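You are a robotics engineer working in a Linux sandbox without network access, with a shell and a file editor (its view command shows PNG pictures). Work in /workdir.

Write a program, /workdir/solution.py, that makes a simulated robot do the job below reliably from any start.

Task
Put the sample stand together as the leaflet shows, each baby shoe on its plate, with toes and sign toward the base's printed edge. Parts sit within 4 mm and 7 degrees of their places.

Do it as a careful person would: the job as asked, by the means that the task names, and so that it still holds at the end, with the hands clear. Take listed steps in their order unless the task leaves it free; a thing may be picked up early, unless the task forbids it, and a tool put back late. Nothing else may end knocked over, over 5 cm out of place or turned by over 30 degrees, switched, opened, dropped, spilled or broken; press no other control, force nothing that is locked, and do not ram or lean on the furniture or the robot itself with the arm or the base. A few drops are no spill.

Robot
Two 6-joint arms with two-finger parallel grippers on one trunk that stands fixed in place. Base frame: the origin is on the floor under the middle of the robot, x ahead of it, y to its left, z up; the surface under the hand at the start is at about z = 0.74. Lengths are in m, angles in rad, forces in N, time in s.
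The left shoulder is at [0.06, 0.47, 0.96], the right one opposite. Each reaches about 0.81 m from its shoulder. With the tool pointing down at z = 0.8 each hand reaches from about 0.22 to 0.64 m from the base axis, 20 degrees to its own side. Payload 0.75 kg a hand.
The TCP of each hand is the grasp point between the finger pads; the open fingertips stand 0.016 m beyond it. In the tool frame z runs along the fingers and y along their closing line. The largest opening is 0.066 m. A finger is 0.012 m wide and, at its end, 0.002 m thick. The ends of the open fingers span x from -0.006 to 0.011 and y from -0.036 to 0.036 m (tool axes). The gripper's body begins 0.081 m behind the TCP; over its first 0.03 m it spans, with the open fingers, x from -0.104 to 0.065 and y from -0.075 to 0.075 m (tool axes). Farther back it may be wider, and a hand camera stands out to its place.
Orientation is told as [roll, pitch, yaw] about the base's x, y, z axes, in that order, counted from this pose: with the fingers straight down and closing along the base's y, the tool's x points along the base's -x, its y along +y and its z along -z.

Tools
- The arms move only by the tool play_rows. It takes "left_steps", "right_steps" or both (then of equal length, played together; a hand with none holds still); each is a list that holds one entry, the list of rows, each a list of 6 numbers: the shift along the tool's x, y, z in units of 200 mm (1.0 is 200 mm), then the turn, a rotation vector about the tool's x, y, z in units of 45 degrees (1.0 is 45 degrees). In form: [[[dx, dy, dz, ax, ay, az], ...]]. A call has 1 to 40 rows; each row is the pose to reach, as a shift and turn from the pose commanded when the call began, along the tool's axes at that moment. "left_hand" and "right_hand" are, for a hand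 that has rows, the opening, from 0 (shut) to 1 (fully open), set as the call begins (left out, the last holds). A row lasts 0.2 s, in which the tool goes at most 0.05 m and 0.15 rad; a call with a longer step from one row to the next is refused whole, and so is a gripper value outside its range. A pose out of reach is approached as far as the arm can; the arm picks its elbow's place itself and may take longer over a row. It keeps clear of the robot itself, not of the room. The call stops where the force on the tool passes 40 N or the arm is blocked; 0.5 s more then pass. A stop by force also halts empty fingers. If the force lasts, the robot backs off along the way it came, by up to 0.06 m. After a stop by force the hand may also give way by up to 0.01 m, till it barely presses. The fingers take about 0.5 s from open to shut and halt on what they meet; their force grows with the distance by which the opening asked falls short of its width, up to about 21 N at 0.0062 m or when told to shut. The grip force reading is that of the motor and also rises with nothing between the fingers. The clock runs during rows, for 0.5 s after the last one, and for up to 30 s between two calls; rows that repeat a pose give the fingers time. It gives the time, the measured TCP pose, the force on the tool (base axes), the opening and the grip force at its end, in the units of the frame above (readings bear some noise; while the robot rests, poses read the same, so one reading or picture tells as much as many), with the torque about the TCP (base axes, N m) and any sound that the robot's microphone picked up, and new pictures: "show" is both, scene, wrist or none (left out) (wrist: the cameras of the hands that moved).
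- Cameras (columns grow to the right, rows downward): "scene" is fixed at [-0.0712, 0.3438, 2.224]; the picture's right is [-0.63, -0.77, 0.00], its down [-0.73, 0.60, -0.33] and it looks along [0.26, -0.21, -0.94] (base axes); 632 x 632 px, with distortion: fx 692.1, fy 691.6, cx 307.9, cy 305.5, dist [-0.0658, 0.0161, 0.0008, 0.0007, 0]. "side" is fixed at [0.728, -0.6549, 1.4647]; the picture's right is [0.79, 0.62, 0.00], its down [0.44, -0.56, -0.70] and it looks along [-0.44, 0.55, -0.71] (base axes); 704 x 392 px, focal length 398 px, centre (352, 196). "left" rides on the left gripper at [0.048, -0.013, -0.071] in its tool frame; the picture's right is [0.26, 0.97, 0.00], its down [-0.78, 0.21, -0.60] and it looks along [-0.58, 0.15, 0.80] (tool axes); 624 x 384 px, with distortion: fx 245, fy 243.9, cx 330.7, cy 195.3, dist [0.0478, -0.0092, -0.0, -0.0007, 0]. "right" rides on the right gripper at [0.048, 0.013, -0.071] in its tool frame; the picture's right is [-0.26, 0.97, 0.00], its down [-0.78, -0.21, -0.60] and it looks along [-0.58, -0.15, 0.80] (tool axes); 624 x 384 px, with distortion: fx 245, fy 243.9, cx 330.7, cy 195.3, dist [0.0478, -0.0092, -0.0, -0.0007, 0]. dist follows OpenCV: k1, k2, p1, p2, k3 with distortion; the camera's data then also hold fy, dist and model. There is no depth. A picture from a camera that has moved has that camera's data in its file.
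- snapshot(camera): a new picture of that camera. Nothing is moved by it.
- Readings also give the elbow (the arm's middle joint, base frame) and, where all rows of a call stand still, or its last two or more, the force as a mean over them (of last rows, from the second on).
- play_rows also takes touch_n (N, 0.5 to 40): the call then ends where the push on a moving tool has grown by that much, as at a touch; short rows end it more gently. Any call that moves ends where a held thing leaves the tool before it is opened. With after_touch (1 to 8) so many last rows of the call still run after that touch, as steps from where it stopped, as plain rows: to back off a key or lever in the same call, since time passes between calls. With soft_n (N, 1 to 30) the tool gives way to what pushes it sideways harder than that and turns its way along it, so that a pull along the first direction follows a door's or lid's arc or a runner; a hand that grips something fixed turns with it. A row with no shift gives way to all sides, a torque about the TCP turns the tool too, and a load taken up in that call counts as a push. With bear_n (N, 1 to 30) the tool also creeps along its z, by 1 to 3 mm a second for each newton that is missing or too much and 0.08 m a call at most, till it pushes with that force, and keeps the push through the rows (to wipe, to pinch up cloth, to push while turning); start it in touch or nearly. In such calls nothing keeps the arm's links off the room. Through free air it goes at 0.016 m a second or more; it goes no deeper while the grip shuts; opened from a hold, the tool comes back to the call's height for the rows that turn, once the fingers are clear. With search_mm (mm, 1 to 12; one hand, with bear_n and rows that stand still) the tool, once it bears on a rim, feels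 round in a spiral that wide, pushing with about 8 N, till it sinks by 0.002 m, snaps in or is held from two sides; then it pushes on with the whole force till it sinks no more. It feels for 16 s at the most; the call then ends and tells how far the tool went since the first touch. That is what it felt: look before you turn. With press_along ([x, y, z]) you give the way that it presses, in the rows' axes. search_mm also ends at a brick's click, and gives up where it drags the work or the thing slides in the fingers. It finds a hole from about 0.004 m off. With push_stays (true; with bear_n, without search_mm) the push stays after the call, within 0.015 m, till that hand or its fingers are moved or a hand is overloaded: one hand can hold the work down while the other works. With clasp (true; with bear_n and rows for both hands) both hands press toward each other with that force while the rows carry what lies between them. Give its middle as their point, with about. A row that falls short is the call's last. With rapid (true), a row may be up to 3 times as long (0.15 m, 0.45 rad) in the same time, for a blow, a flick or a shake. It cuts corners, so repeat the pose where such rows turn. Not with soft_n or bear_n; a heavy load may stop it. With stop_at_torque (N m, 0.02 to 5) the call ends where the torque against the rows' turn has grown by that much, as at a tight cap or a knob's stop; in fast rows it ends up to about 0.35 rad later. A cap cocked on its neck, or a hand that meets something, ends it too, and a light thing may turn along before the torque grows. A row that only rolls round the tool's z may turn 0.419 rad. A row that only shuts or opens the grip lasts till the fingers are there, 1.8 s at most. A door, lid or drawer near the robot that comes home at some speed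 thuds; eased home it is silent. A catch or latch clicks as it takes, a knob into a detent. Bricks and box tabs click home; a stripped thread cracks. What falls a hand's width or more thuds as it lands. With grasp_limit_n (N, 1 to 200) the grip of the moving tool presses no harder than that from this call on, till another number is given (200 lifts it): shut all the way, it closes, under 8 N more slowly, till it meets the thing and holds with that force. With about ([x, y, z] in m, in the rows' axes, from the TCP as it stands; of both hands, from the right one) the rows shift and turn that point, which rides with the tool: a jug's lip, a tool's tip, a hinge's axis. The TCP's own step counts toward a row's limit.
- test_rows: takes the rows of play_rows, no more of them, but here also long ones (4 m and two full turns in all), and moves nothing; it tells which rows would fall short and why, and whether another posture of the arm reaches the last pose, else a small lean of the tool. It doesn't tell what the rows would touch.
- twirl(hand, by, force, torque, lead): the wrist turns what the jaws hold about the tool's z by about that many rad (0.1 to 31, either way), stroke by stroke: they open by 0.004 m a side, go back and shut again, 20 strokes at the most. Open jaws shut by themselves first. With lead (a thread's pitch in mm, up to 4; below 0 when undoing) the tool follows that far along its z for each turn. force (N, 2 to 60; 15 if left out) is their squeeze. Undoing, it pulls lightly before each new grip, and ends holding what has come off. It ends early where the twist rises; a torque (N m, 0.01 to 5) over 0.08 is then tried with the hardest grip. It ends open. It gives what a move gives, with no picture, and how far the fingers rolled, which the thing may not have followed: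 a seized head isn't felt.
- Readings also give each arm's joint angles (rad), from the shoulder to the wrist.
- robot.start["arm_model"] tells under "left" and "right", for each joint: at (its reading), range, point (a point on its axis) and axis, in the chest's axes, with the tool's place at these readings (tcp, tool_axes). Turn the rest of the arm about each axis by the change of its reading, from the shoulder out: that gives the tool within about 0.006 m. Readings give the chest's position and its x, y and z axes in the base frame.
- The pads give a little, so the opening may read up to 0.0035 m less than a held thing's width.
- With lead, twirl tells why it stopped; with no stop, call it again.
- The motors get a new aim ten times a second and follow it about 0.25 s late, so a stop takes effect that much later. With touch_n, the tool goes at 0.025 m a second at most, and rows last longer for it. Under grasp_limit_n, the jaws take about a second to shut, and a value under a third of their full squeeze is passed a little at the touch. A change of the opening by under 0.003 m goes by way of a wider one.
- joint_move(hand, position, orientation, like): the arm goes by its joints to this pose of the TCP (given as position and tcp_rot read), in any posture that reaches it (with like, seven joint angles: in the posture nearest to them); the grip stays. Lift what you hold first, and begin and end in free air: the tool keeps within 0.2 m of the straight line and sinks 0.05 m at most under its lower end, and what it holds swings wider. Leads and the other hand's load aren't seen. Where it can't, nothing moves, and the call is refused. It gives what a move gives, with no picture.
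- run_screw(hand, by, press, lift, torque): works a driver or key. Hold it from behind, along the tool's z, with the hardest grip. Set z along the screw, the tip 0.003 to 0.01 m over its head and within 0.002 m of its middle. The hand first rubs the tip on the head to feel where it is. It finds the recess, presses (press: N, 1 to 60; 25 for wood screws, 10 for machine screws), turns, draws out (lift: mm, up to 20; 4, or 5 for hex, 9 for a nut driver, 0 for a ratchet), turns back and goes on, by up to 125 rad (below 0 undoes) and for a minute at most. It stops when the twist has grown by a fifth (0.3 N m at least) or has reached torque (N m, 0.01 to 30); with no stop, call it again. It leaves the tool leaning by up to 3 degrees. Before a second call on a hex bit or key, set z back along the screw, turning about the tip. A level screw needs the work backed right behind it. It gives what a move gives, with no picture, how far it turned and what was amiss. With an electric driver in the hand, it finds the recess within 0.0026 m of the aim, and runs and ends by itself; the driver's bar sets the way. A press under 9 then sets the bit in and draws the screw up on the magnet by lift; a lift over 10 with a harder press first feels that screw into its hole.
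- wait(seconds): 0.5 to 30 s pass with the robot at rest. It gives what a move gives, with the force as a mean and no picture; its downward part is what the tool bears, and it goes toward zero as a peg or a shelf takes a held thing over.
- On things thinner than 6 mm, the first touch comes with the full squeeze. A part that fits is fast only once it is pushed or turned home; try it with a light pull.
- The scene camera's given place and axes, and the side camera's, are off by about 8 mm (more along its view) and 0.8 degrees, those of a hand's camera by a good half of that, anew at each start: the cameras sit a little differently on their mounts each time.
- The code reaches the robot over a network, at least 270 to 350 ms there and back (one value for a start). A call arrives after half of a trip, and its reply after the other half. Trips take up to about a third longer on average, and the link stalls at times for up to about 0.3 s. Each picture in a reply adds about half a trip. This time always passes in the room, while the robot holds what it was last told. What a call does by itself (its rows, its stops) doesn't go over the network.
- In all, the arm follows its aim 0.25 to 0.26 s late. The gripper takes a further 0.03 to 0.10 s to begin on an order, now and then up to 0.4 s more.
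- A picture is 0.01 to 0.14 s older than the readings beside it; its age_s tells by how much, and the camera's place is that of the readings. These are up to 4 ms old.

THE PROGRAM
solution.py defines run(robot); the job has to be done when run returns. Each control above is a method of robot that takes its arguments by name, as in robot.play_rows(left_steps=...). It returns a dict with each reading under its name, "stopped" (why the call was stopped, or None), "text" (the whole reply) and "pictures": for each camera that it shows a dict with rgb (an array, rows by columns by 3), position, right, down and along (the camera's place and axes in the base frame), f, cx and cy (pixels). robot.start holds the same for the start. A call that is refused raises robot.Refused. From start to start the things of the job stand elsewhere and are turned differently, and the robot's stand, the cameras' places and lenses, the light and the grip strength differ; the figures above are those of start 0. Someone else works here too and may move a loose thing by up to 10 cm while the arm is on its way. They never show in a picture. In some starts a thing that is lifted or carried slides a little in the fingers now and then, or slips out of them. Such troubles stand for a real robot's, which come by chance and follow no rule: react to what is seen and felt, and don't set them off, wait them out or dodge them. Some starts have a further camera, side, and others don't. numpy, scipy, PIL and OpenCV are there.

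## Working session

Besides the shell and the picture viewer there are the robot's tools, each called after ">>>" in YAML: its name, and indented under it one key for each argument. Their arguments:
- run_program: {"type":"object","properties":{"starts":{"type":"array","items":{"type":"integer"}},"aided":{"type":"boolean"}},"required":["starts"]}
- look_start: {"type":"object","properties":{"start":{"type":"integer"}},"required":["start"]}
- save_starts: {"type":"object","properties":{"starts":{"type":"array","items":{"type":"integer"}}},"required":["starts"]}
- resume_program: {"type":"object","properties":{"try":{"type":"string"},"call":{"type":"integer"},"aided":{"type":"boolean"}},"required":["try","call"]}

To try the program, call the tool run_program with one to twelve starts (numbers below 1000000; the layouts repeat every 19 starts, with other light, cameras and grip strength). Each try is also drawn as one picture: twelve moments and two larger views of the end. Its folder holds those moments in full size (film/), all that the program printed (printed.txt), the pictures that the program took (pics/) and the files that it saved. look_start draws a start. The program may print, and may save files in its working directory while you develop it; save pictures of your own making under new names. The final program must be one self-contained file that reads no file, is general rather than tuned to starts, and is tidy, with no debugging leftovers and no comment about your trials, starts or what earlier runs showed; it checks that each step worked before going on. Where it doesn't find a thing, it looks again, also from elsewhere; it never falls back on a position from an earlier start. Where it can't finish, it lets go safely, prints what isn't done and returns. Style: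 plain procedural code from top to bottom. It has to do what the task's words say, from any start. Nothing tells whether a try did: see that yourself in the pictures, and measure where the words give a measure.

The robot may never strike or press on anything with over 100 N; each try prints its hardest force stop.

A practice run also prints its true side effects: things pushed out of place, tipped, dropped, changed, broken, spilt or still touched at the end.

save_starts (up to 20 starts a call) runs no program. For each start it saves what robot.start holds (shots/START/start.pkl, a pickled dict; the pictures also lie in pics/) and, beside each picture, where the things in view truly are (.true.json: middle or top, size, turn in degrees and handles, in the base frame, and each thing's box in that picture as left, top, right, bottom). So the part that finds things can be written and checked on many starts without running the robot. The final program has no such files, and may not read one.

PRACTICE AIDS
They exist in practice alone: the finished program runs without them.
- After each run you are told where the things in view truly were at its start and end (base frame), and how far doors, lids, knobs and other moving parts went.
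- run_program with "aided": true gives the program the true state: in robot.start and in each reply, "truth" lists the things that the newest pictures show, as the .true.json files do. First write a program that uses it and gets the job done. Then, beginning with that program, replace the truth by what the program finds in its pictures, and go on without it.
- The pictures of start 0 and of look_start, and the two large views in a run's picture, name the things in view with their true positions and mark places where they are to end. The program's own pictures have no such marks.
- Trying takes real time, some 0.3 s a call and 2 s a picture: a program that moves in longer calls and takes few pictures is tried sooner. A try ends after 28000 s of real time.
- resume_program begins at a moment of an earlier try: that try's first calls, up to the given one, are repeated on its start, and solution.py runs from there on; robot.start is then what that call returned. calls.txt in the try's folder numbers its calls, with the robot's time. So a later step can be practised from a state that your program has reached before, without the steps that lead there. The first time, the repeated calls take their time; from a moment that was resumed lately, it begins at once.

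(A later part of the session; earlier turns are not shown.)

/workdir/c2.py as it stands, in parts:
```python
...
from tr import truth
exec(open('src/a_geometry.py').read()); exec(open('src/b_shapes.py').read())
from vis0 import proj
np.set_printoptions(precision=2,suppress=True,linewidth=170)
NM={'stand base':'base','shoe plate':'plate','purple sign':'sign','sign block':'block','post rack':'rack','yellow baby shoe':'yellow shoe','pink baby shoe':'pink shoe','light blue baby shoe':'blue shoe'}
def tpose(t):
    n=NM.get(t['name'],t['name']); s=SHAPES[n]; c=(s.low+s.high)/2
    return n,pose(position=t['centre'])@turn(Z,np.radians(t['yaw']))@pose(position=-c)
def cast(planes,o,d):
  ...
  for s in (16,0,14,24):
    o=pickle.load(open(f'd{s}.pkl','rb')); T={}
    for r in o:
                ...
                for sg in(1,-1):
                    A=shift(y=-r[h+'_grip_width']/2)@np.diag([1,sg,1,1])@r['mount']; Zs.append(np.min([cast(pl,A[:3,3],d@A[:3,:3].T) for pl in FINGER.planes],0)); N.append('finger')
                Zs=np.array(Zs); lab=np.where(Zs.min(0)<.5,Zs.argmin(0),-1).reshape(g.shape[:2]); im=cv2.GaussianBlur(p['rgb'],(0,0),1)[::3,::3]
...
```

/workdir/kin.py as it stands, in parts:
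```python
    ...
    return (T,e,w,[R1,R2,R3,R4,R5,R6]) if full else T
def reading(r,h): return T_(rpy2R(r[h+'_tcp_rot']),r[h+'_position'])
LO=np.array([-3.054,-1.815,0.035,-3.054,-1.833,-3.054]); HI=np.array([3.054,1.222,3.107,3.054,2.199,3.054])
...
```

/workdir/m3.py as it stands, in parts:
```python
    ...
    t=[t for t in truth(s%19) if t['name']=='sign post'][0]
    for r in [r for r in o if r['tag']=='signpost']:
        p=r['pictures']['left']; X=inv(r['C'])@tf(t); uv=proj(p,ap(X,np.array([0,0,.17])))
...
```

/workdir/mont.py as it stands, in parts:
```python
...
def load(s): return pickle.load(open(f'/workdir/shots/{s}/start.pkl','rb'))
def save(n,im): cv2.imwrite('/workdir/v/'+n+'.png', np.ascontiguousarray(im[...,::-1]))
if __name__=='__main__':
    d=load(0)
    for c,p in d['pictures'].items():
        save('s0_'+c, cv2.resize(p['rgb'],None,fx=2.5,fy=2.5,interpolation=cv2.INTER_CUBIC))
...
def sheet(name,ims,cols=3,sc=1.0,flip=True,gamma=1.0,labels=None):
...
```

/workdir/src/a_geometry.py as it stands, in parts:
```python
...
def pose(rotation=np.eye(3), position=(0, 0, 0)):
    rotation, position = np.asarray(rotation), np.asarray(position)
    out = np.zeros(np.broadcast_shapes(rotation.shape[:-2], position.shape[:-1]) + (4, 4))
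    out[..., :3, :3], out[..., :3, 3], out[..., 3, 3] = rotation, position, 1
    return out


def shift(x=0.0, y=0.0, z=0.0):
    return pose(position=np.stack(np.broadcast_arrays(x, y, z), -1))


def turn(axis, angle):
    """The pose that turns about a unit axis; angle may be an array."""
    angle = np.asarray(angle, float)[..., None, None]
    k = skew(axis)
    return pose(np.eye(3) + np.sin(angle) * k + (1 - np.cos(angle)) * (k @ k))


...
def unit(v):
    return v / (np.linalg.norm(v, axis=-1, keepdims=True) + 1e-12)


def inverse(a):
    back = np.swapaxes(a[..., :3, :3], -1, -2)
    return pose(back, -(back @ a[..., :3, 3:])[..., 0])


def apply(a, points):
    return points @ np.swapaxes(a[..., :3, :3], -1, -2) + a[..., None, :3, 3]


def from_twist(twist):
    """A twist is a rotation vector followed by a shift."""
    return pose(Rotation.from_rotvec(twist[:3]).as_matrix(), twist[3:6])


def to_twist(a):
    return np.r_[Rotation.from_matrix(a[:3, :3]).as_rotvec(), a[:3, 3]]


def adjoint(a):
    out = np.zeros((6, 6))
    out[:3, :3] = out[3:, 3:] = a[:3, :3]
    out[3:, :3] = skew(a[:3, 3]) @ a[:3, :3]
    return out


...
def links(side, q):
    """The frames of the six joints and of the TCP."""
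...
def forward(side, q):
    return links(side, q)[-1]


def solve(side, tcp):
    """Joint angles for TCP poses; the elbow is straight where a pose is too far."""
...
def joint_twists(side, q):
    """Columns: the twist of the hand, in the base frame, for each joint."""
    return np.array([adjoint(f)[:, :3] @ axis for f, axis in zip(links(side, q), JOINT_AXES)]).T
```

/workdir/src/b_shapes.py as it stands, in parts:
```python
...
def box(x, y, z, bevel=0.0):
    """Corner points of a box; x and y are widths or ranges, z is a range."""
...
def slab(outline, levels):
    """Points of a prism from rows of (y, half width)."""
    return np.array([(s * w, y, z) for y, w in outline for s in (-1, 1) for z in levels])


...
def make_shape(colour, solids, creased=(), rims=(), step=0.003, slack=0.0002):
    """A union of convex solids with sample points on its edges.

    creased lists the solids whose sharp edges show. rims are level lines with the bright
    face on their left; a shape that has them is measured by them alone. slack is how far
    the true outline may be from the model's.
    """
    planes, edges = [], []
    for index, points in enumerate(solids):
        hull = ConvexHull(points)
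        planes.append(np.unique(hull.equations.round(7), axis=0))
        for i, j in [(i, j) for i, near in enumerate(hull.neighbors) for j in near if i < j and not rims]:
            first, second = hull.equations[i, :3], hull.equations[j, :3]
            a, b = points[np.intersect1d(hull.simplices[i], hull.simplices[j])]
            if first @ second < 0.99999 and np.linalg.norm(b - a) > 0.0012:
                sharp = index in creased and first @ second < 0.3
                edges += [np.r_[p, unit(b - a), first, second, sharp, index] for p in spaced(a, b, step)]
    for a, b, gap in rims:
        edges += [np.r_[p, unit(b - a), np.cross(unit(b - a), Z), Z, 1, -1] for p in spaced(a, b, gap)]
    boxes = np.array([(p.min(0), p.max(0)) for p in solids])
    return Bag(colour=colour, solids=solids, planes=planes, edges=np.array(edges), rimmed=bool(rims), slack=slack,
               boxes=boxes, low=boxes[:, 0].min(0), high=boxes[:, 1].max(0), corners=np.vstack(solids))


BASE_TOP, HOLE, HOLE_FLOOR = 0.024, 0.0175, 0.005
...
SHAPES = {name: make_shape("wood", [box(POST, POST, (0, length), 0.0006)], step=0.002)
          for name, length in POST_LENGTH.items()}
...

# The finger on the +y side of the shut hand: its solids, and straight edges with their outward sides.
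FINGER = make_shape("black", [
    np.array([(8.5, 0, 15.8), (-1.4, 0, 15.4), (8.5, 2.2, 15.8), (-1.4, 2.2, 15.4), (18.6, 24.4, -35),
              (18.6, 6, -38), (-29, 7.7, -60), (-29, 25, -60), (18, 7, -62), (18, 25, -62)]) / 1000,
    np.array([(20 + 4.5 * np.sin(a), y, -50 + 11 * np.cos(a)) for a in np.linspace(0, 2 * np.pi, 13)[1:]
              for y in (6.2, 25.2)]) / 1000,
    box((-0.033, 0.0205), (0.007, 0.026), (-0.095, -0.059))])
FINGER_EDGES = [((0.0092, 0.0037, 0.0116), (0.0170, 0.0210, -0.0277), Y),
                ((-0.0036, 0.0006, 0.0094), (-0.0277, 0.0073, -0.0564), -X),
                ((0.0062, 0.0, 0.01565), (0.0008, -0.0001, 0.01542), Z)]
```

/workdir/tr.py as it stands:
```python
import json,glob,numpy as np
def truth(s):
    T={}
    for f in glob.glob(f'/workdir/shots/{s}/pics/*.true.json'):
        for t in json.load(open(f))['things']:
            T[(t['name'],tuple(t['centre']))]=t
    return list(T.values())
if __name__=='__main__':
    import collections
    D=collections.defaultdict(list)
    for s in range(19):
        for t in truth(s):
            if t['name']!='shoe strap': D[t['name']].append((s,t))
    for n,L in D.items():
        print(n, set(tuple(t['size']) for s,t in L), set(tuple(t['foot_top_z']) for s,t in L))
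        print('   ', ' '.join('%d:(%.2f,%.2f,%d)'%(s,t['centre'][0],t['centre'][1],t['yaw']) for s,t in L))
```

```bash
cd /workdir; python - <<'E'
s=open('src/b_shapes.py').read()
s=s.replace('''    boxes = np.array([(p.min(0), p.max(0)) for p in solids])
''','''    edges = np.array(edges)
    for faces in planes[:len(planes) * (not rims)]:
        for first, second in ((6, 9), (9, 6)):
            beside = edges[:, :3] + 0.0004 * edges[:, first:first + 3] - 0.0002 * edges[:, second:second + 3]
            edges = edges[(beside @ faces[:, :3].T + faces[:, 3]).max(1) > 0]
    boxes = np.array([(p.min(0), p.max(0)) for p in solids])
''').replace("edges=np.array(edges), rimmed","edges=edges, rimmed").replace("first, second, sharp, index]","first, second, sharp]").replace("Z, 1, -1]","Z, 1]")
s=s.replace('''# The finger on the +y''','''SHAPES["leaflet"] = make_shape("white", [slab([(-0.0965, 0.21), (0.0965, 0.21)], (0, 0.004)),
                                         np.vstack([box(0.42, 0.193, (0, 0.001)), box(0.42, 0.006, (0.264, 0.265))])],
                               step=0.01, slack=0.003)

# The finger on the +y''')
open('src/b_shapes.py','w').write(s)
E
cat > src/c_filter.py <<'E'
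# ---------------------------------------------------------------- what is known, and how well
# Every thing and camera is a node with a pose in its parent (None is the room). An arm is a
# node too: its joints read off by a steady amount plus a drift that changes with posture.

WORLD = Bag()
JOINT_ERROR = np.array([0.015, 0.006, 0.006, 0.03, 0.03, 0.03])
JOINT_DRIFT = np.array([0.0012, 0.0015, 0.002, 0.004, 0.004, 0.005])


def spread(turns, shifts):
    return np.r_[np.broadcast_to(turns, 3), np.broadcast_to(shifts, 3)]


def add_state(sigmas):
    start = len(WORLD.cov)
    WORLD.cov = np.pad(WORLD.cov, (0, len(sigmas)))
    WORLD.cov[start:, start:] = np.diag(np.square(sigmas))
    return slice(start, len(WORLD.cov))


def add_node(name, parent, local, sigmas):
    node = Bag(name=name, side=None, parent=parent, local=local, at=add_state(sigmas))
    WORLD.nodes.append(node)
    return node


def add_arm(side, q):
    arm = Bag(name=side + " hand", side=side, parent=None, q=q, error=np.zeros(12),
              at=add_state(np.r_[JOINT_ERROR, JOINT_DRIFT]))
    WORLD.nodes.append(arm)
    return arm


def joint_error(arm):
    return arm.error[:6] + arm.error[6:]


def where(node):
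    if node is None:
        return np.eye(4)
    if node.side:
        return forward(node.side, node.q + joint_error(node))
    return where(node.parent) @ node.local


def relative(node, other):
    return inverse(where(other)) @ where(node)


def chain(node):
    return [node] + chain(node.parent) if node else []


def rides_on(node, other):
    return any(n is other for n in chain(node))


def sensitivity(node, other):
    """How the state moves a node against another, as a twist in the node's own axes."""
    h = np.zeros((6, len(WORLD.cov)))
    for sign, start in ((1, node), (-1, other)):
        for n in chain(start):
            h[:, n.at] += sign * (np.tile(joint_twists(n.side, n.q + joint_error(n)), 2) if n.side else adjoint(where(n)))
    return adjoint(inverse(where(node))) @ h


def doubt(node, other):
    h = sensitivity(node, other)
    return h @ WORLD.cov @ h.T


def correct(step):
    for node in WORLD.nodes:
        if node.side:
            node.error = node.error + step[node.at]
        else:
            node.local = node.local @ from_twist(step[node.at])


def measure(h, miss, sigmas):
    """Kalman update: h times the state's error was found to be miss."""
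    total = h @ WORLD.cov @ h.T + np.diag(np.square(sigmas))
    gain = np.linalg.solve(total, h @ WORLD.cov).T
    correct(gain @ miss)
    WORLD.cov = WORLD.cov - gain @ total @ gain.T


def believe(node, other, local, sigmas):
    """Take in that a node stands at a pose in another, within sigmas along its own axes."""
    measure(sensitivity(node, other), to_twist(inverse(relative(node, other)) @ local), sigmas)


def loosen(node, sigmas, about=np.eye(4)):
    """The node may have moved in its parent, by so much along the axes of a pose in it."""
    a = adjoint(about)
    WORLD.cov[node.at, node.at] += a @ np.diag(np.square(sigmas)) @ a.T


def relocate(node, parent, local, sigmas):
    """Forget where a node was."""
    node.parent, node.local = parent, local
    WORLD.cov[node.at, :], WORLD.cov[:, node.at] = 0, 0
    loosen(node, sigmas)


def attach(node, parent):
    """Give a node another parent and leave it where it is."""
    change = np.eye(len(WORLD.cov))
    change[node.at] = sensitivity(node, parent)
    node.local, node.parent = relative(node, parent), parent
    WORLD.cov = change @ WORLD.cov @ change.T


def set_joints(arm, q):
    kept = np.exp(-np.linalg.norm(q - arm.q) / 1.2 - 0.01 * bool(np.any(q != arm.q)))
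    drift = slice(arm.at.start + 6, arm.at.stop)
    arm.q, arm.error[6:] = q, arm.error[6:] * kept
    WORLD.cov[drift, :] *= kept
    WORLD.cov[:, drift] *= kept
    WORLD.cov[drift, drift] += np.diag(JOINT_DRIFT**2 * (1 - kept**2))


E
cat > src/d_vision.py <<'E'
# ---------------------------------------------------------------- pictures

# Colours as ranges of log(red / green), log(blue / green) and log(green), all against white.
COLOURS = {"white": ((-0.02, 0.025), (-0.03, 0.022), (-0.25, 0.5)),
           "wood": ((0.15, 0.3), (-0.4, -0.17), (-1.2, -0.1)),
           "plate": ((0.03, 0.11), (0.12, 0.28), (-1.6, -0.55)),
           "black": ((-0.04, 0.035), (-0.03, 0.09), (-2.6, -1.15)),
           "slate": ((-0.08, -0.02), (0.05, 0.13), (-1.4, -0.75)),
           "sign": ((0.05, 0.2), (0.24, 0.6), (-1.1, -0.1)),
           "yellow": ((0.04, 0.15), (-0.9, -0.33), (-1.4, 0.2)),
           "pink": ((0.15, 0.8), (0.02, 0.35), (-1.6, 0.1)),
           "blue": ((-0.25, -0.11), (0.07, 0.22), (-1.1, 0.2))}
COLOUR_FADE = (0.035, 0.05, 0.35)
COARSE = 4
PEDESTAL = np.array([[(-0.4, -0.64, 0.0), (0.21, 0.64, 0.86)]])


def add_camera(name, picture, arm):
    axes, _, back = np.linalg.svd(np.c_[picture["right"], picture["down"], picture["along"]])
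    place = pose(axes @ back, picture["position"])
    if arm:
        camera = add_node(name, arm, inverse(where(arm)) @ place, spread(0.009, (0.005, 0.005, 0.008)))
    else:
        camera = add_node(name, None, place, spread(0.012, (0.007, 0.007, 0.015)))
    camera.focal = np.array([picture["f"], picture.get("fy", picture["f"])])
    camera.centre = np.array([picture["cx"], picture["cy"]])
    camera.bend = np.array(picture.get("dist", np.zeros(5)), float)
    camera.size = np.array(picture["rgb"].shape[1::-1])
    camera.white = np.percentile(picture["rgb"].reshape(-1, 3), 80, axis=0)
    grid = np.stack(np.meshgrid(*[np.arange(0, n, COARSE) + (COARSE - 1) / 2 for n in camera.size]), -1)
    flat = cv2.undistortPoints(((grid - camera.centre) / camera.focal).reshape(-1, 1, 2), np.eye(3), camera.bend)
    camera.rays, camera.grid = unit(np.c_[flat[:, 0], np.ones(len(flat))]), grid.shape[:2]
    WORLD.cameras[name] = camera
    return camera


def project(camera, points):
    depth = np.maximum(points[..., 2], 1e-4)
    x, y = points[..., 0] / depth, points[..., 1] / depth
    k1, k2, p1, p2, k3 = camera.bend
    r2 = np.minimum(x * x + y * y, 3.0)
    gain = 1 + r2 * (k1 + r2 * (k2 + r2 * k3))
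    bent = [x * gain + 2 * p1 * x * y + p2 * (r2 + 2 * x * x), y * gain + p1 * (r2 + 2 * y * y) + 2 * p2 * x * y]
    return np.clip(np.stack(bent, -1), -9, 9) * camera.focal + camera.centre


def in_frame(camera, points, border=3):
    pixels = project(camera, points)
    return (points[..., 2] > 0.02) & (pixels > border).all(-1) & (pixels < camera.size - 1 - border).all(-1)


def sample(image, pixels):
    pixels = pixels.astype(np.float32)
    return cv2.remap(image, pixels[..., 0], pixels[..., 1], cv2.INTER_LINEAR, borderMode=cv2.BORDER_REPLICATE)


def enter_solid(planes, eye, rays, grow=0.0):
    """How far along each ray a convex solid begins; infinite where it is missed."""
    closing = rays @ planes[:, :3].T
    reach = (grow - planes[:, :3] @ eye - planes[:, 3]) / np.where(np.abs(closing) < 1e-12, 1e-12, closing)
    enter, leave = np.where(closing < 0, reach, -9).max(-1), np.where(closing >= 0, reach, 9).min(-1)
    return np.where((enter < leave) & (leave > 0), enter, np.inf)


def enter_boxes(boxes, eye, rays, grow=0.0):
    ends = (boxes + [[-grow], [grow]] - eye)[:, :, None] / np.where(np.abs(rays) < 1e-12, 1e-12, rays)
    enter, leave = ends.min(1).max(-1), ends.max(1).min(-1)
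    return np.where((enter < leave) & (leave > 0), enter, np.inf).min(0)


def behind_fingers(camera_in_hand, width, rays, grow):
    hit = np.zeros(rays.shape[:-1], bool)
    for side in (1, -1):
        frame = shift(y=-width / 2) @ np.diag([1, side, 1, 1]) @ camera_in_hand
        for planes in FINGER.planes:
            hit |= enter_solid(planes, frame[:3, 3], rays @ frame[:3, :3].T, grow) < 9
    return hit


def arm_balls(side, q):
    """Centres and radii of balls that cover an arm behind its fingers."""
    frames = links(side, q)
    shoulder, elbow, wrist, tcp = [frames[j][..., :3, 3] for j in (1, 2, 3, 6)]
    centres = [shoulder + (elbow - shoulder) * t for t in np.linspace(0, 1, 6)]
    centres += [elbow + (wrist - elbow) * t for t in np.linspace(0.15, 1, 7)]
    centres += [tcp + frames[6][..., :3, :3] @ p for p in np.array(
        [(0, 0, -0.15), (0, 0.04, -0.105), (0, -0.04, -0.105), (-0.07, 0, -0.115), (0.045, 0, -0.09)])]
    return np.stack(centres, -2), np.array([0.065] * 6 + [0.05] * 7 + [0.045, 0.04, 0.04, 0.045, 0.03])


def to_mask(camera, hit):
    coarse = cv2.dilate(hit.reshape(camera.grid).astype(np.uint8), np.ones((2, 2)), anchor=(0, 0))
    return cv2.resize(coarse.astype(np.float32), None, fx=COARSE, fy=COARSE)[:camera.size[1], :camera.size[0]]


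def make_view(camera, picture):
    """A picture with what is needed to use it later, and a mask of the robot in it."""
    eye = where(camera)
    rays = camera.rays @ eye[:3, :3].T
    hit = enter_boxes(PEDESTAL, eye[:3, 3], rays, 0.005) < 9
    for arm in WORLD.arms.values():
        own = camera.parent is arm
        if own or np.linalg.norm(relative(camera, arm)[:3, 3]) < 1.6:
            hit |= behind_fingers(relative(camera, arm), arm.width, camera.rays, 0.0007 if own else 0.006)
        if not own:
            centres, radii = arm_balls(arm.side, arm.q + joint_error(arm))
            along = rays @ (centres - eye[:3, 3]).T
            hit |= ((along > 0) & (np.sum((centres - eye[:3, 3]) ** 2, 1) - along**2 < radii**2)).any(1)
    return Bag(camera=camera, rgb=picture["rgb"], q=camera.parent.q if camera.parent else None,
               hidden=to_mask(camera, hit), eye=eye)


def view_pose(view):
    arm = view.camera.parent
    if arm is None or np.all(view.q == arm.q):
        return where(view.camera)
    return forward(arm.side, view.q + arm.error[:6]) @ view.camera.local


def smooth(view):
    if getattr(WORLD, "smoothed", (None,))[0] is not view:
        WORLD.smoothed = view, cv2.GaussianBlur(view.rgb.astype(np.float32), (0, 0), 0.7)
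    return WORLD.smoothed[1]


def likeness(rgb, camera, colour):
    """From 0 to 1: how well these pixels fit a colour."""
    level = np.log((rgb + 8) / (camera.white.astype(np.float32) + 8))
    out = 1
    for value, (low, high), fade in zip((level[..., 0] - level[..., 1], level[..., 2] - level[..., 1], level[..., 1]),
                                        COLOURS[colour], COLOUR_FADE):
        out = out * np.clip(1 - np.maximum(low - value, value - high) / fade, 0, 1)
    return out


# ---------------------------------------------------------------- fitting outlines

FINE = 0.5


def pixel_lines(camera, placed, points, directions, outward):
    """Edge points in a picture: pixel, outward normal, and how a twist moves them along it."""
    pixels = project(camera, apply(placed, points))
    slope = np.stack([project(camera, apply(placed, points + axis * 1e-5)) - pixels for axis in (X, Y, Z)], -1) / 1e-5
    along = (slope @ directions[..., None])[..., 0]
    normals = unit(np.c_[along[:, 1], -along[:, 0]])
    normals *= np.where(np.sum((slope @ outward[..., None])[..., 0] * normals, 1) < 0, -1, 1)[:, None]
    pull = (normals[:, None] @ slope)[:, 0]
    return Bag(points=points, pixels=pixels, normals=normals, pull=np.c_[np.cross(points, pull), pull],
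               scale=np.linalg.norm(pull, axis=1), length=np.linalg.norm(along, axis=1))


def outline(view, shape, placed, blockers):
    """The edges of a shape that should show, at a pose in the camera; None if hardly any do."""
    edges, eye = shape.edges, inverse(placed)[:3, 3]
    first, second = [np.sum(edges[:, k:k + 3] * (eye - edges[:, :3]), 1) > 0 for k in (6, 9)]
    keep = second if shape.rimmed else (first != second) | (first & (edges[:, 12] > 0))
    keep = keep & in_frame(view.camera, apply(placed, edges[:, :3]))
    edges, outer = edges[keep], (first != second)[keep]
    if len(edges) < 6:
        return None
    points, rays = edges[:, :3], edges[:, :3] - eye
    outward = unit(np.cross(edges[:, 3:6], rays))
    side = edges[:, 6:9] if shape.rimmed else edges[:, 6:9] + edges[:, 9:12]
    outward *= np.where(np.sum((np.cross(Z, np.cross(outward, Z)) if shape.rimmed else outward) * side, 1) < 0, -1, 1)[:, None]
    keep = sample(view.hidden, project(view.camera, apply(placed, points))[None])[0] < 0.01
    keep &= np.abs(np.sum(unit(rays) * edges[:, 3:6], 1)) < 0.96
    if not shape.rimmed:
        enter = np.min([enter_solid(p, eye, rays + outward * 0.0004 * outer[:, None]) for p in shape.planes], 0)
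        keep &= np.where(edges[:, 12] > 0, enter > 0.995, enter > 9)
        outer = outer & (enter > 9)
    for boxes, frame in blockers:
        frame = inverse(frame) @ placed
        keep &= enter_boxes(boxes, apply(frame, eye[None])[0], rays @ frame[:3, :3].T, 0.001) > 1
    if keep.sum() < 6:
        return None
    lines = pixel_lines(view.camera, placed, points[keep], edges[keep, 3:6], outward[keep])
    lines.outer, lines.polar, lines.colour, lines.slack = outer[keep], -1 if shape.rimmed else 0, shape.colour, shape.slack
    gaps = np.linalg.norm(lines.pixels[:, None] - lines.pixels, axis=2)
    lines.weight = 1 / np.exp(-(gaps / 3) ** 2).sum(1)
    return lines


def edge_profiles(view, lines, reach):
    """Along each line's normal: the strength of the edge, and how much it looks like the thing's."""
    steps = np.arange(-reach - 4, reach + 4.01, FINE)
    pixels = lines.pixels[:, None] + lines.normals[:, None] * steps[:, None]
    beside = lines.normals[:, None, ::-1] * (1.2, -1.2)
    rgb = sum(sample(smooth(view), pixels + k * beside) for k in (-1, 0, 1)) / 3
    change = (rgb[:, 10:-6] - rgb[:, 6:-10]) / (rgb[:, 8:-8].mean(2, keepdims=True) * 0.5 + 0.25 * view.camera.white.mean())
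    if lines.polar:
        strength = np.maximum(lines.polar * change.mean(2), 0)
    else:
        strength = np.sqrt((change**2).mean(2) + 3 * change.var(2))
    hidden = cv2.dilate(sample(view.hidden, pixels), np.ones((1, 5)))[:, 8:-8] > 0.3
    hidden |= ((pixels < 1) | (pixels > view.camera.size - 2)).any(2)[:, 8:-8]
    strength[hidden] = 0
    like = likeness(rgb, view.camera, lines.colour)
    contrast = np.clip(like[:, 3:-13] - 0.7 * like[:, 13:-3], 0, 1)
    peak = strength / (cv2.dilate(strength, np.ones((1, 7))) + 1e-6)
    worth = np.where(lines.outer[:, None] | bool(lines.polar), 0.3 + 0.7 * contrast, 0.3)
    return strength, np.where(hidden, 0.12, worth * peak**2 * strength**2 / (strength**2 + 0.06**2))


def search_twist(lines, score, mean, cov):
    """The twist, near mean, that lays the most lines on edges: random trials that close in."""
    middle, rows = score.shape[1] // 2, np.arange(len(score))
    prior, root, centre = np.linalg.inv(cov), np.linalg.cholesky(cov) * 1.3, mean
    for _ in range(9):
        trials = centre + RANDOM.standard_normal((500, 6)) @ root.T
        trials[0] = centre
        moved = trials @ lines.pull.T
        blur = max(0.6, 0.3 * np.sqrt(moved.var(0).mean())) / FINE
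        soft = cv2.GaussianBlur(cv2.dilate(score, np.ones((1, 2 * int(blur * 0.7) + 1))), (int(blur * 2.5) * 2 + 1, 1), blur * 0.7)
        index = np.clip(np.rint(moved / FINE).astype(int) + middle, 0, score.shape[1] - 1)
        total = soft[rows, index] @ lines.weight - 0.15 * np.sum((trials - mean) @ prior * (trials - mean), 1)
        best = trials[np.argsort(-total)[:30]]
        centre = best[:10].mean(0)
        root = np.linalg.cholesky(np.cov(best.T) + 0.1 * root @ root.T)
    return centre


def nearest_edges(strength, score, expected, gate):
    """For each line: the offset of the best edge near the expected one, and its score."""
    steps = (np.arange(score.shape[1]) - score.shape[1] // 2) * FINE
    peaks = (strength >= cv2.dilate(strength, np.ones((1, 5)))) & (strength > 0.025)
    peaks[:, :2] = peaks[:, -2:] = False
    worth = np.where(peaks, score, 0) * np.exp(-0.5 * ((steps - expected[:, None]) / gate[:, None]) ** 2)
    rows, best = np.arange(len(score))[:, None], np.clip(worth.argmax(1), 2, len(steps) - 3)[:, None]
    near = strength[rows, best + np.arange(-2, 3)]
    mass = np.maximum(near - 0.6 * near[:, 2:3], 1e-9)
    offset = steps[best[:, 0]] + FINE * (mass @ np.arange(-2, 3)) / mass.sum(1)
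    return offset, worth[rows, best][:, 0] * (near.min(1) > 0)


def fit_lines(view, lines_at, cov):
    """Fit edges to a picture. lines_at(twist) gives them; cov is the doubt about that twist."""
    twist, prior = np.zeros(6), np.linalg.inv(cov)
    for stage in range(4):
        lines = lines_at(twist)
        if lines is None:
            return None
        wide = np.sqrt(np.sum(lines.pull @ cov * lines.pull, 1)).mean()
        reach = int(np.clip(3 * wide / (1, 5, 20, 40)[stage], 3, 60))
        strength, score = edge_profiles(view, lines, reach)
        step = np.zeros(6)
        if stage == 0 and wide > 0.7:
            twist = search_twist(lines, score, twist, cov)
            continue
        noise = np.hypot(0.3, lines.slack * lines.scale)
        # A last unknown takes up edges that all look a little too far out or in.
        pull = np.c_[lines.pull, noise * (lines.outer | bool(lines.polar))]
        for gate in (3.0, 2.5, 2.0) if stage == 1 else (2.0, 2.0):
            offset, worth = nearest_edges(strength, score, lines.pull @ step[:6], gate * noise + 0.3)
            miss = (offset - pull[:, :len(step)] @ step) / noise
            weight = lines.weight * np.minimum(worth * 2.5, 1) / (1 + (miss / 2) ** 2) / noise**2 * 0.4
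            total = pull.T @ (pull * weight[:, None]) + np.diag(np.r_[np.zeros(6), 1.5])
            total[:6, :6] += prior
            step = np.linalg.solve(total, pull.T @ (weight * offset) - np.r_[prior @ twist, 0])
        twist = to_twist(from_twist(twist) @ from_twist(step))
    full = np.where(lines.outer | bool(lines.polar), 1, 0.3) * lines.weight
    return Bag(twist=twist, cov=np.linalg.inv(total)[:6, :6], size=full.sum(), lines=lines, worth=worth,
               support=worth @ lines.weight / full.sum(), surprise=twist @ prior @ twist)


def blockers_of(thing, eye):
    return [(t.shape.boxes, inverse(eye) @ where(t)) for t in WORLD.things.values() if t is not thing and t.known]


def fit_shape(view, shape, placed, cov, blockers):
    return fit_lines(view, lambda twist: outline(view, shape, placed @ from_twist(twist), blockers), cov)


def take_in(h, cov, fit):
    """Kalman update from a fit that began with the doubt cov."""
    gain = np.linalg.solve(cov, h @ WORLD.cov).T
    correct(gain @ fit.twist)
    WORLD.cov = WORLD.cov - gain @ (cov - fit.cov) @ gain.T
    WORLD.cov = (WORLD.cov + WORLD.cov.T) / 2


def track(view, thing):
    """Measure a thing in a view. True if it is there, False if not, None if the view can't tell."""
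    camera = view.camera
    h, placed = sensitivity(thing, camera), relative(thing, camera)
    cov = h @ WORLD.cov @ h.T + np.diag(spread(0.002, thing.shape.slack) ** 2)
    fit = fit_shape(view, thing.shape, placed, cov, blockers_of(thing, where(camera)))
    thing.fit = fit
    if fit is None or fit.size < 8:
        return None
    if fit.support < NEEDED_SUPPORT[thing.shape.colour] or fit.surprise > 45:
        return False if fit.size > 16 else None
    take_in(h, cov, fit)
    return True


NEEDED_SUPPORT = dict(white=0.25, wood=0.4, plate=0.3, black=0.35, slate=0.3, sign=0.3, yellow=0.25, pink=0.25, blue=0.25)


def finger_lines(camera, width, twist):
    points, directions, outward = [], [], []
    for (a, b, out), count in zip(FINGER_EDGES, (14, 16, 4)):
        for side in ((1, 1, 1), (1, -1, 1)):
            points += list((np.linspace(a, b, count) + width / 2 * Y) * side)
            directions += [unit(np.subtract(b, a)) * side] * count
            outward += [out * side] * count
    placed = inverse(camera.local) @ from_twist(twist)
    keep = in_frame(camera, apply(placed, np.array(points)))
    lines = pixel_lines(camera, placed, *[np.array(a)[keep] for a in (points, directions, outward)])
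    lines.outer, lines.weight = np.ones(keep.sum(), bool), np.ones(keep.sum())
    lines.polar, lines.colour, lines.slack = 1, "black", 0.00005
    return lines


def track_fingers(arm, picture):
    """Measure the empty fingers: that tells how the camera sits on the hand."""
    camera = arm.camera
    view = Bag(camera=camera, rgb=picture["rgb"], hidden=np.zeros(picture["rgb"].shape[:2], np.float32))
    h = sensitivity(arm, camera)
    cov = h @ WORLD.cov @ h.T + np.diag(spread(0.002, 0.0002) ** 2)
    fit = fit_lines(view, lambda twist: finger_lines(camera, arm.width, twist), cov)
    if fit.support > 0.35:
        take_in(h, cov, fit)
    return fit.support > 0.35


def balance_white(view, base):
    """Take the base's top as the camera's white."""
    grid = np.array([(x, y, BASE_TOP) for x in np.linspace(-0.135, 0.135, 14) for y in np.linspace(-0.05, 0.09, 8)])
    points = apply(inverse(view_pose(view)) @ where(base), grid)
    pixels = project(view.camera, points[in_frame(view.camera, points)])[None]
    if pixels.shape[1] > 40:
        rgb = sample(smooth(view), pixels)[0][sample(view.hidden, pixels)[0] < 0.01]
        if len(rgb) > 40:
            view.camera.whites = getattr(view.camera, "whites", []) + [np.median(rgb, 0)]
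            view.camera.white = np.median(view.camera.whites, 0)


E
cat > t1.py <<'E'
import pickle,glob,json,time,sys
from mont import *
from tr import truth
for f in sorted(glob.glob('src/[a-d]_*.py')): exec(compile(open(f).read(),f,'exec'))
np.set_printoptions(precision=1,suppress=True,linewidth=170)
NM={'stand base':'base','shoe plate':'plate','purple sign':'sign','sign block':'block','post rack':'rack','yellow baby shoe':'yellow shoe','pink baby shoe':'pink shoe','light blue baby shoe':'blue shoe'}
def tpose(t):
    n=NM.get(t['name'],t['name']); s=SHAPES[n]; c=(s.low+s.high)/2
    return n,pose(position=t['centre'])@turn(Z,np.radians(t['yaw']))@pose(position=-c)
def rq(r,h): return solve(h,pose(Rotation.from_euler('xyz',r[h+'_tcp_rot']).as_matrix(),r[h+'_position'])@TOOL_DOWN)
def overlay(view,fits,sc=2):
    im=cv2.resize((255*(view.rgb/255.)**.7).astype(np.uint8),None,fx=sc,fy=sc,interpolation=cv2.INTER_CUBIC)
    for f in fits:
        if f is None: continue
        for u,w,o in zip(f.lines.pixels,f.worth,f.lines.outer):
            cv2.circle(im,tuple(int(x) for x in np.round(((u+.5)*sc-.5)*16)),14,(0,255,0) if w>.4 else (0,80,255) if w>.12 else (255,0,0),-1,cv2.LINE_AA,4)
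    return im
def replay(s,verbose=False):
    o=pickle.load(open(f'd{s}.pkl','rb')); T={}
    for r in o:
        for t in r.get('truth',[]):
            if 'size' in t: T[t['name'],tuple(t['centre'])]=t
    WORLD.cov=np.zeros((0,0)); WORLD.nodes=[]; WORLD.cameras={}; WORLD.arms={}; WORLD.things={}
    for h in SIDES:
        r=[r for r in o if r['hand']==h and r['tag']=='finger']
        a=WORLD.arms[h]=add_arm(h,rq(r[0],h)); a.camera=add_camera(h,r[0]['pictures'][h],a)
        for k in (0,2): a.width=r[k][h+'_grip_width']; ok=track_fingers(a,r[k]['pictures'][h])
        print(h,ok,to_twist(inverse(r[0]['mount'])@a.camera.local)*[57.3,57.3,57.3,1e3,1e3,1e3],np.sqrt(np.diag(WORLD.cov)[a.camera.at])*[57.3,57.3,57.3,1e3,1e3,1e3])
    for t in T.values():
        n,P=tpose(t); k=n+str(len(WORLD.things)) if n=='plate' else n
        if 'post' in n and t['foot_top_z'][0]>.74: P[2,3]=.745
        else: P[2,3]=.746 if n=='sign' else .74
        th=WORLD.things[k]=add_node(k,None,P,spread((.002,.002,.03),(.004,.004,.0003))); th.shape=SHAPES[n]; th.known=True; th.true=P; th.log=[]
    V=[]
    for r in o:
        h=r['hand']
        if r['tag'] in('finger','') or h not in r['pictures']: continue
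        for k in SIDES: set_joints(WORLD.arms[k],rq(r,k)); WORLD.arms[k].width=r[k+'_grip_width']
        t0=time.time(); v=make_view(WORLD.cameras[h],r['pictures'][h]); F=[]; t1=time.time()
        for th in sorted(WORLD.things.values(),key=lambda t:np.linalg.norm(relative(t,v.camera)[:3,3])-(t.name=='base')):
            if th.name in('block','leaflet') or np.linalg.norm(relative(th,v.camera)[:3,3])>.45: continue
            ok=track(v,th); F.append(th.fit)
            if th.name=='base' and ok: balance_white(v,th)
            if ok is not None: th.log.append((ok,th.fit.support,th.fit.surprise,th.fit.size))
        v.fits=F; v.tag=r['tag']; v.pose=where(v.camera); v.placed={k:relative(t,v.camera) for k,t in WORLD.things.items()}; V.append(v)
    print('time',t1-t0,time.time()-t1)
    for th in WORLD.things.values():
        if th.log: L=np.array(th.log); print(f'{th.name:12}',to_twist(inverse(th.true)@where(th))[[2,3,4]]*[57.3,1e3,1e3],'ok',int(L[:,0].sum()),len(L),'sup',np.percentile(L[:,1]*100,[0,10,50,90]),'sur',np.percentile(L[:,2],[50,90,100]))
    return V
if __name__=='__main__':
    for s in map(int,sys.argv[1:]): V=replay(s)
    pick=lambda t,k:[v for v in V if v.tag==t][k]
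    sheet('a',[overlay(v,v.fits) for v in (pick('cal',2),pick('plate',3),pick('signpost',2),pick('rack',1),pick('shoe',1),pick('shoe',3))],2,.7)
E
python t1.py 0 16
```

```text
left True [0.2 0.  0.2 0.1 0.  0.5] [0.1 0.1 0.1 0.3 0.2 0.3]
right True [ 0.1 -0.4  0.1  1.   0.2 -0.3] [0.1 0.1 0.1 0.3 0.3 0.4]
time 0.09356904029846191 0.06654047966003418
base         [-1.   1.3  1.4] ok 34 34 sup [63.5 65.2 75.4 80.5] sur [ 0.8  2.7 12.3]
short post   [-0.7  5.1  1.5] ok 8 8 sup [79.4 80.1 82.1 86.5] sur [0.8 4.2 4.5]
plate2       [-0.3 -6.1  3. ] ok 6 6 sup [31.4 36.2 54.9 63.9] sur [1.1 2.3 3. ]
yellow shoe  [-0.4  1.9 -2.6] ok 16 16 sup [35.6 39.4 54.8 64.7] sur [1.2 2.5 3.4]
medium post  [-0.4  1.6  4.1] ok 14 14 sup [73.5 79.9 90.4 94. ] sur [0.4 1.4 3.1]
plate5       [-1.4 -0.  -4.3] ok 11 11 sup [49.1 55.1 68.4 76.5] sur [1.1 5.  5.5]
pink shoe    [-0.4 -3.   4.9] ok 11 11 sup [25.4 35.2 40.6 44.6] sur [0.6 1.5 2. ]
long post    [-0.6  1.7  5.5] ok 9 9 sup [80.6 83.5 88.8 95. ] sur [0.7 2.8 3.3]
plate8       [-0.2 -0.7  4.2] ok 13 13 sup [52.1 55.1 64.7 79.2] sur [2.  4.  9.7]
blue shoe    [-0.9  4.6 -8. ] ok 7 9 sup [20.5 21.8 37.7 51.2] sur [0.3 2.8 3.8]
sign post    [-0.2 -3.7  2. ] ok 19 19 sup [46.  48.9 62.8 72.7] sur [0.9 2.1 3.1]
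sign         [-0.2  3.1 -2.5] ok 28 28 sup [30.4 40.3 56.1 75.2] sur [ 3.1 15.3 36.3]
rack         [-0.4  1.8  4.5] ok 18 18 sup [47.6 48.8 56.7 69.8] sur [0.3 2.  2.6]
left True [-0.  -0.2  0.6 -0.  -0.7  0.7] [0.1 0.1 0.1 0.2 0.2 0.3]
right True [ 0.1 -0.6  0.5  0.9 -0.   0.2] [0.1 0.1 0.1 0.2 0.2 0.3]
time 0.05228734016418457 0.03754925727844238
base         [-0.1 -0.5 -0.9] ok 35 35 sup [53.3 69.9 78.  84.5] sur [0.6 2.3 3.7]
short post   [ 0.7  0.7 -2.3] ok 8 8 sup [79.4 81.5 83.4 89.3] sur [0.7 4.6 7. ]
plate2       [ 0.9  0.  -1.1] ok 9 9 sup [52.  54.6 62.  70.7] sur [1.  6.7 7.7]
yellow shoe  [-0.2 -1.  -1.7] ok 16 16 sup [35.7 40.7 54.  76.9] sur [1.  3.4 4.9]
medium post  [ 0.6 -0.9 -0.6] ok 13 13 sup [65.1 80.8 85.5 91.8] sur [0.3 1.9 5.1]
plate5       [ 0.3 -1.3 -0.7] ok 16 16 sup [31.2 50.1 63.8 75.1] sur [0.9 2.5 5. ]
pink shoe    [ 0.2 -1.3 -0.9] ok 15 16 sup [22.6 27.8 41.  54.3] sur [0.7 3.5 8.5]
long post    [-0.  -0.3 -1.4] ok 11 11 sup [64.2 74.2 90.7 94.8] sur [0.4 2.  3.1]
plate8       [ 1.4 -0.9 -0.2] ok 20 20 sup [36.8 44.6 66.3 75.6] sur [0.8 2.9 4.5]
blue shoe    [ 1.   0.7 -0.7] ok 20 20 sup [29.4 39.4 47.9 64.2] sur [0.6 3.5 7.4]
sign post    [ 0.3  0.5 -1.3] ok 20 20 sup [43.3 49.6 69.9 83.4] sur [0.8 5.1 8.7]
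sign         [-0.3  0.2 -0.9] ok 26 26 sup [45.3 48.8 62.5 86.1] sur [ 1.2  2.4 10.3]
rack         [-0.2 -1.2 -0.8] ok 21 21 sup [32.1 39.9 60.4 74.4] sur [0.4 0.9 1.7]
```

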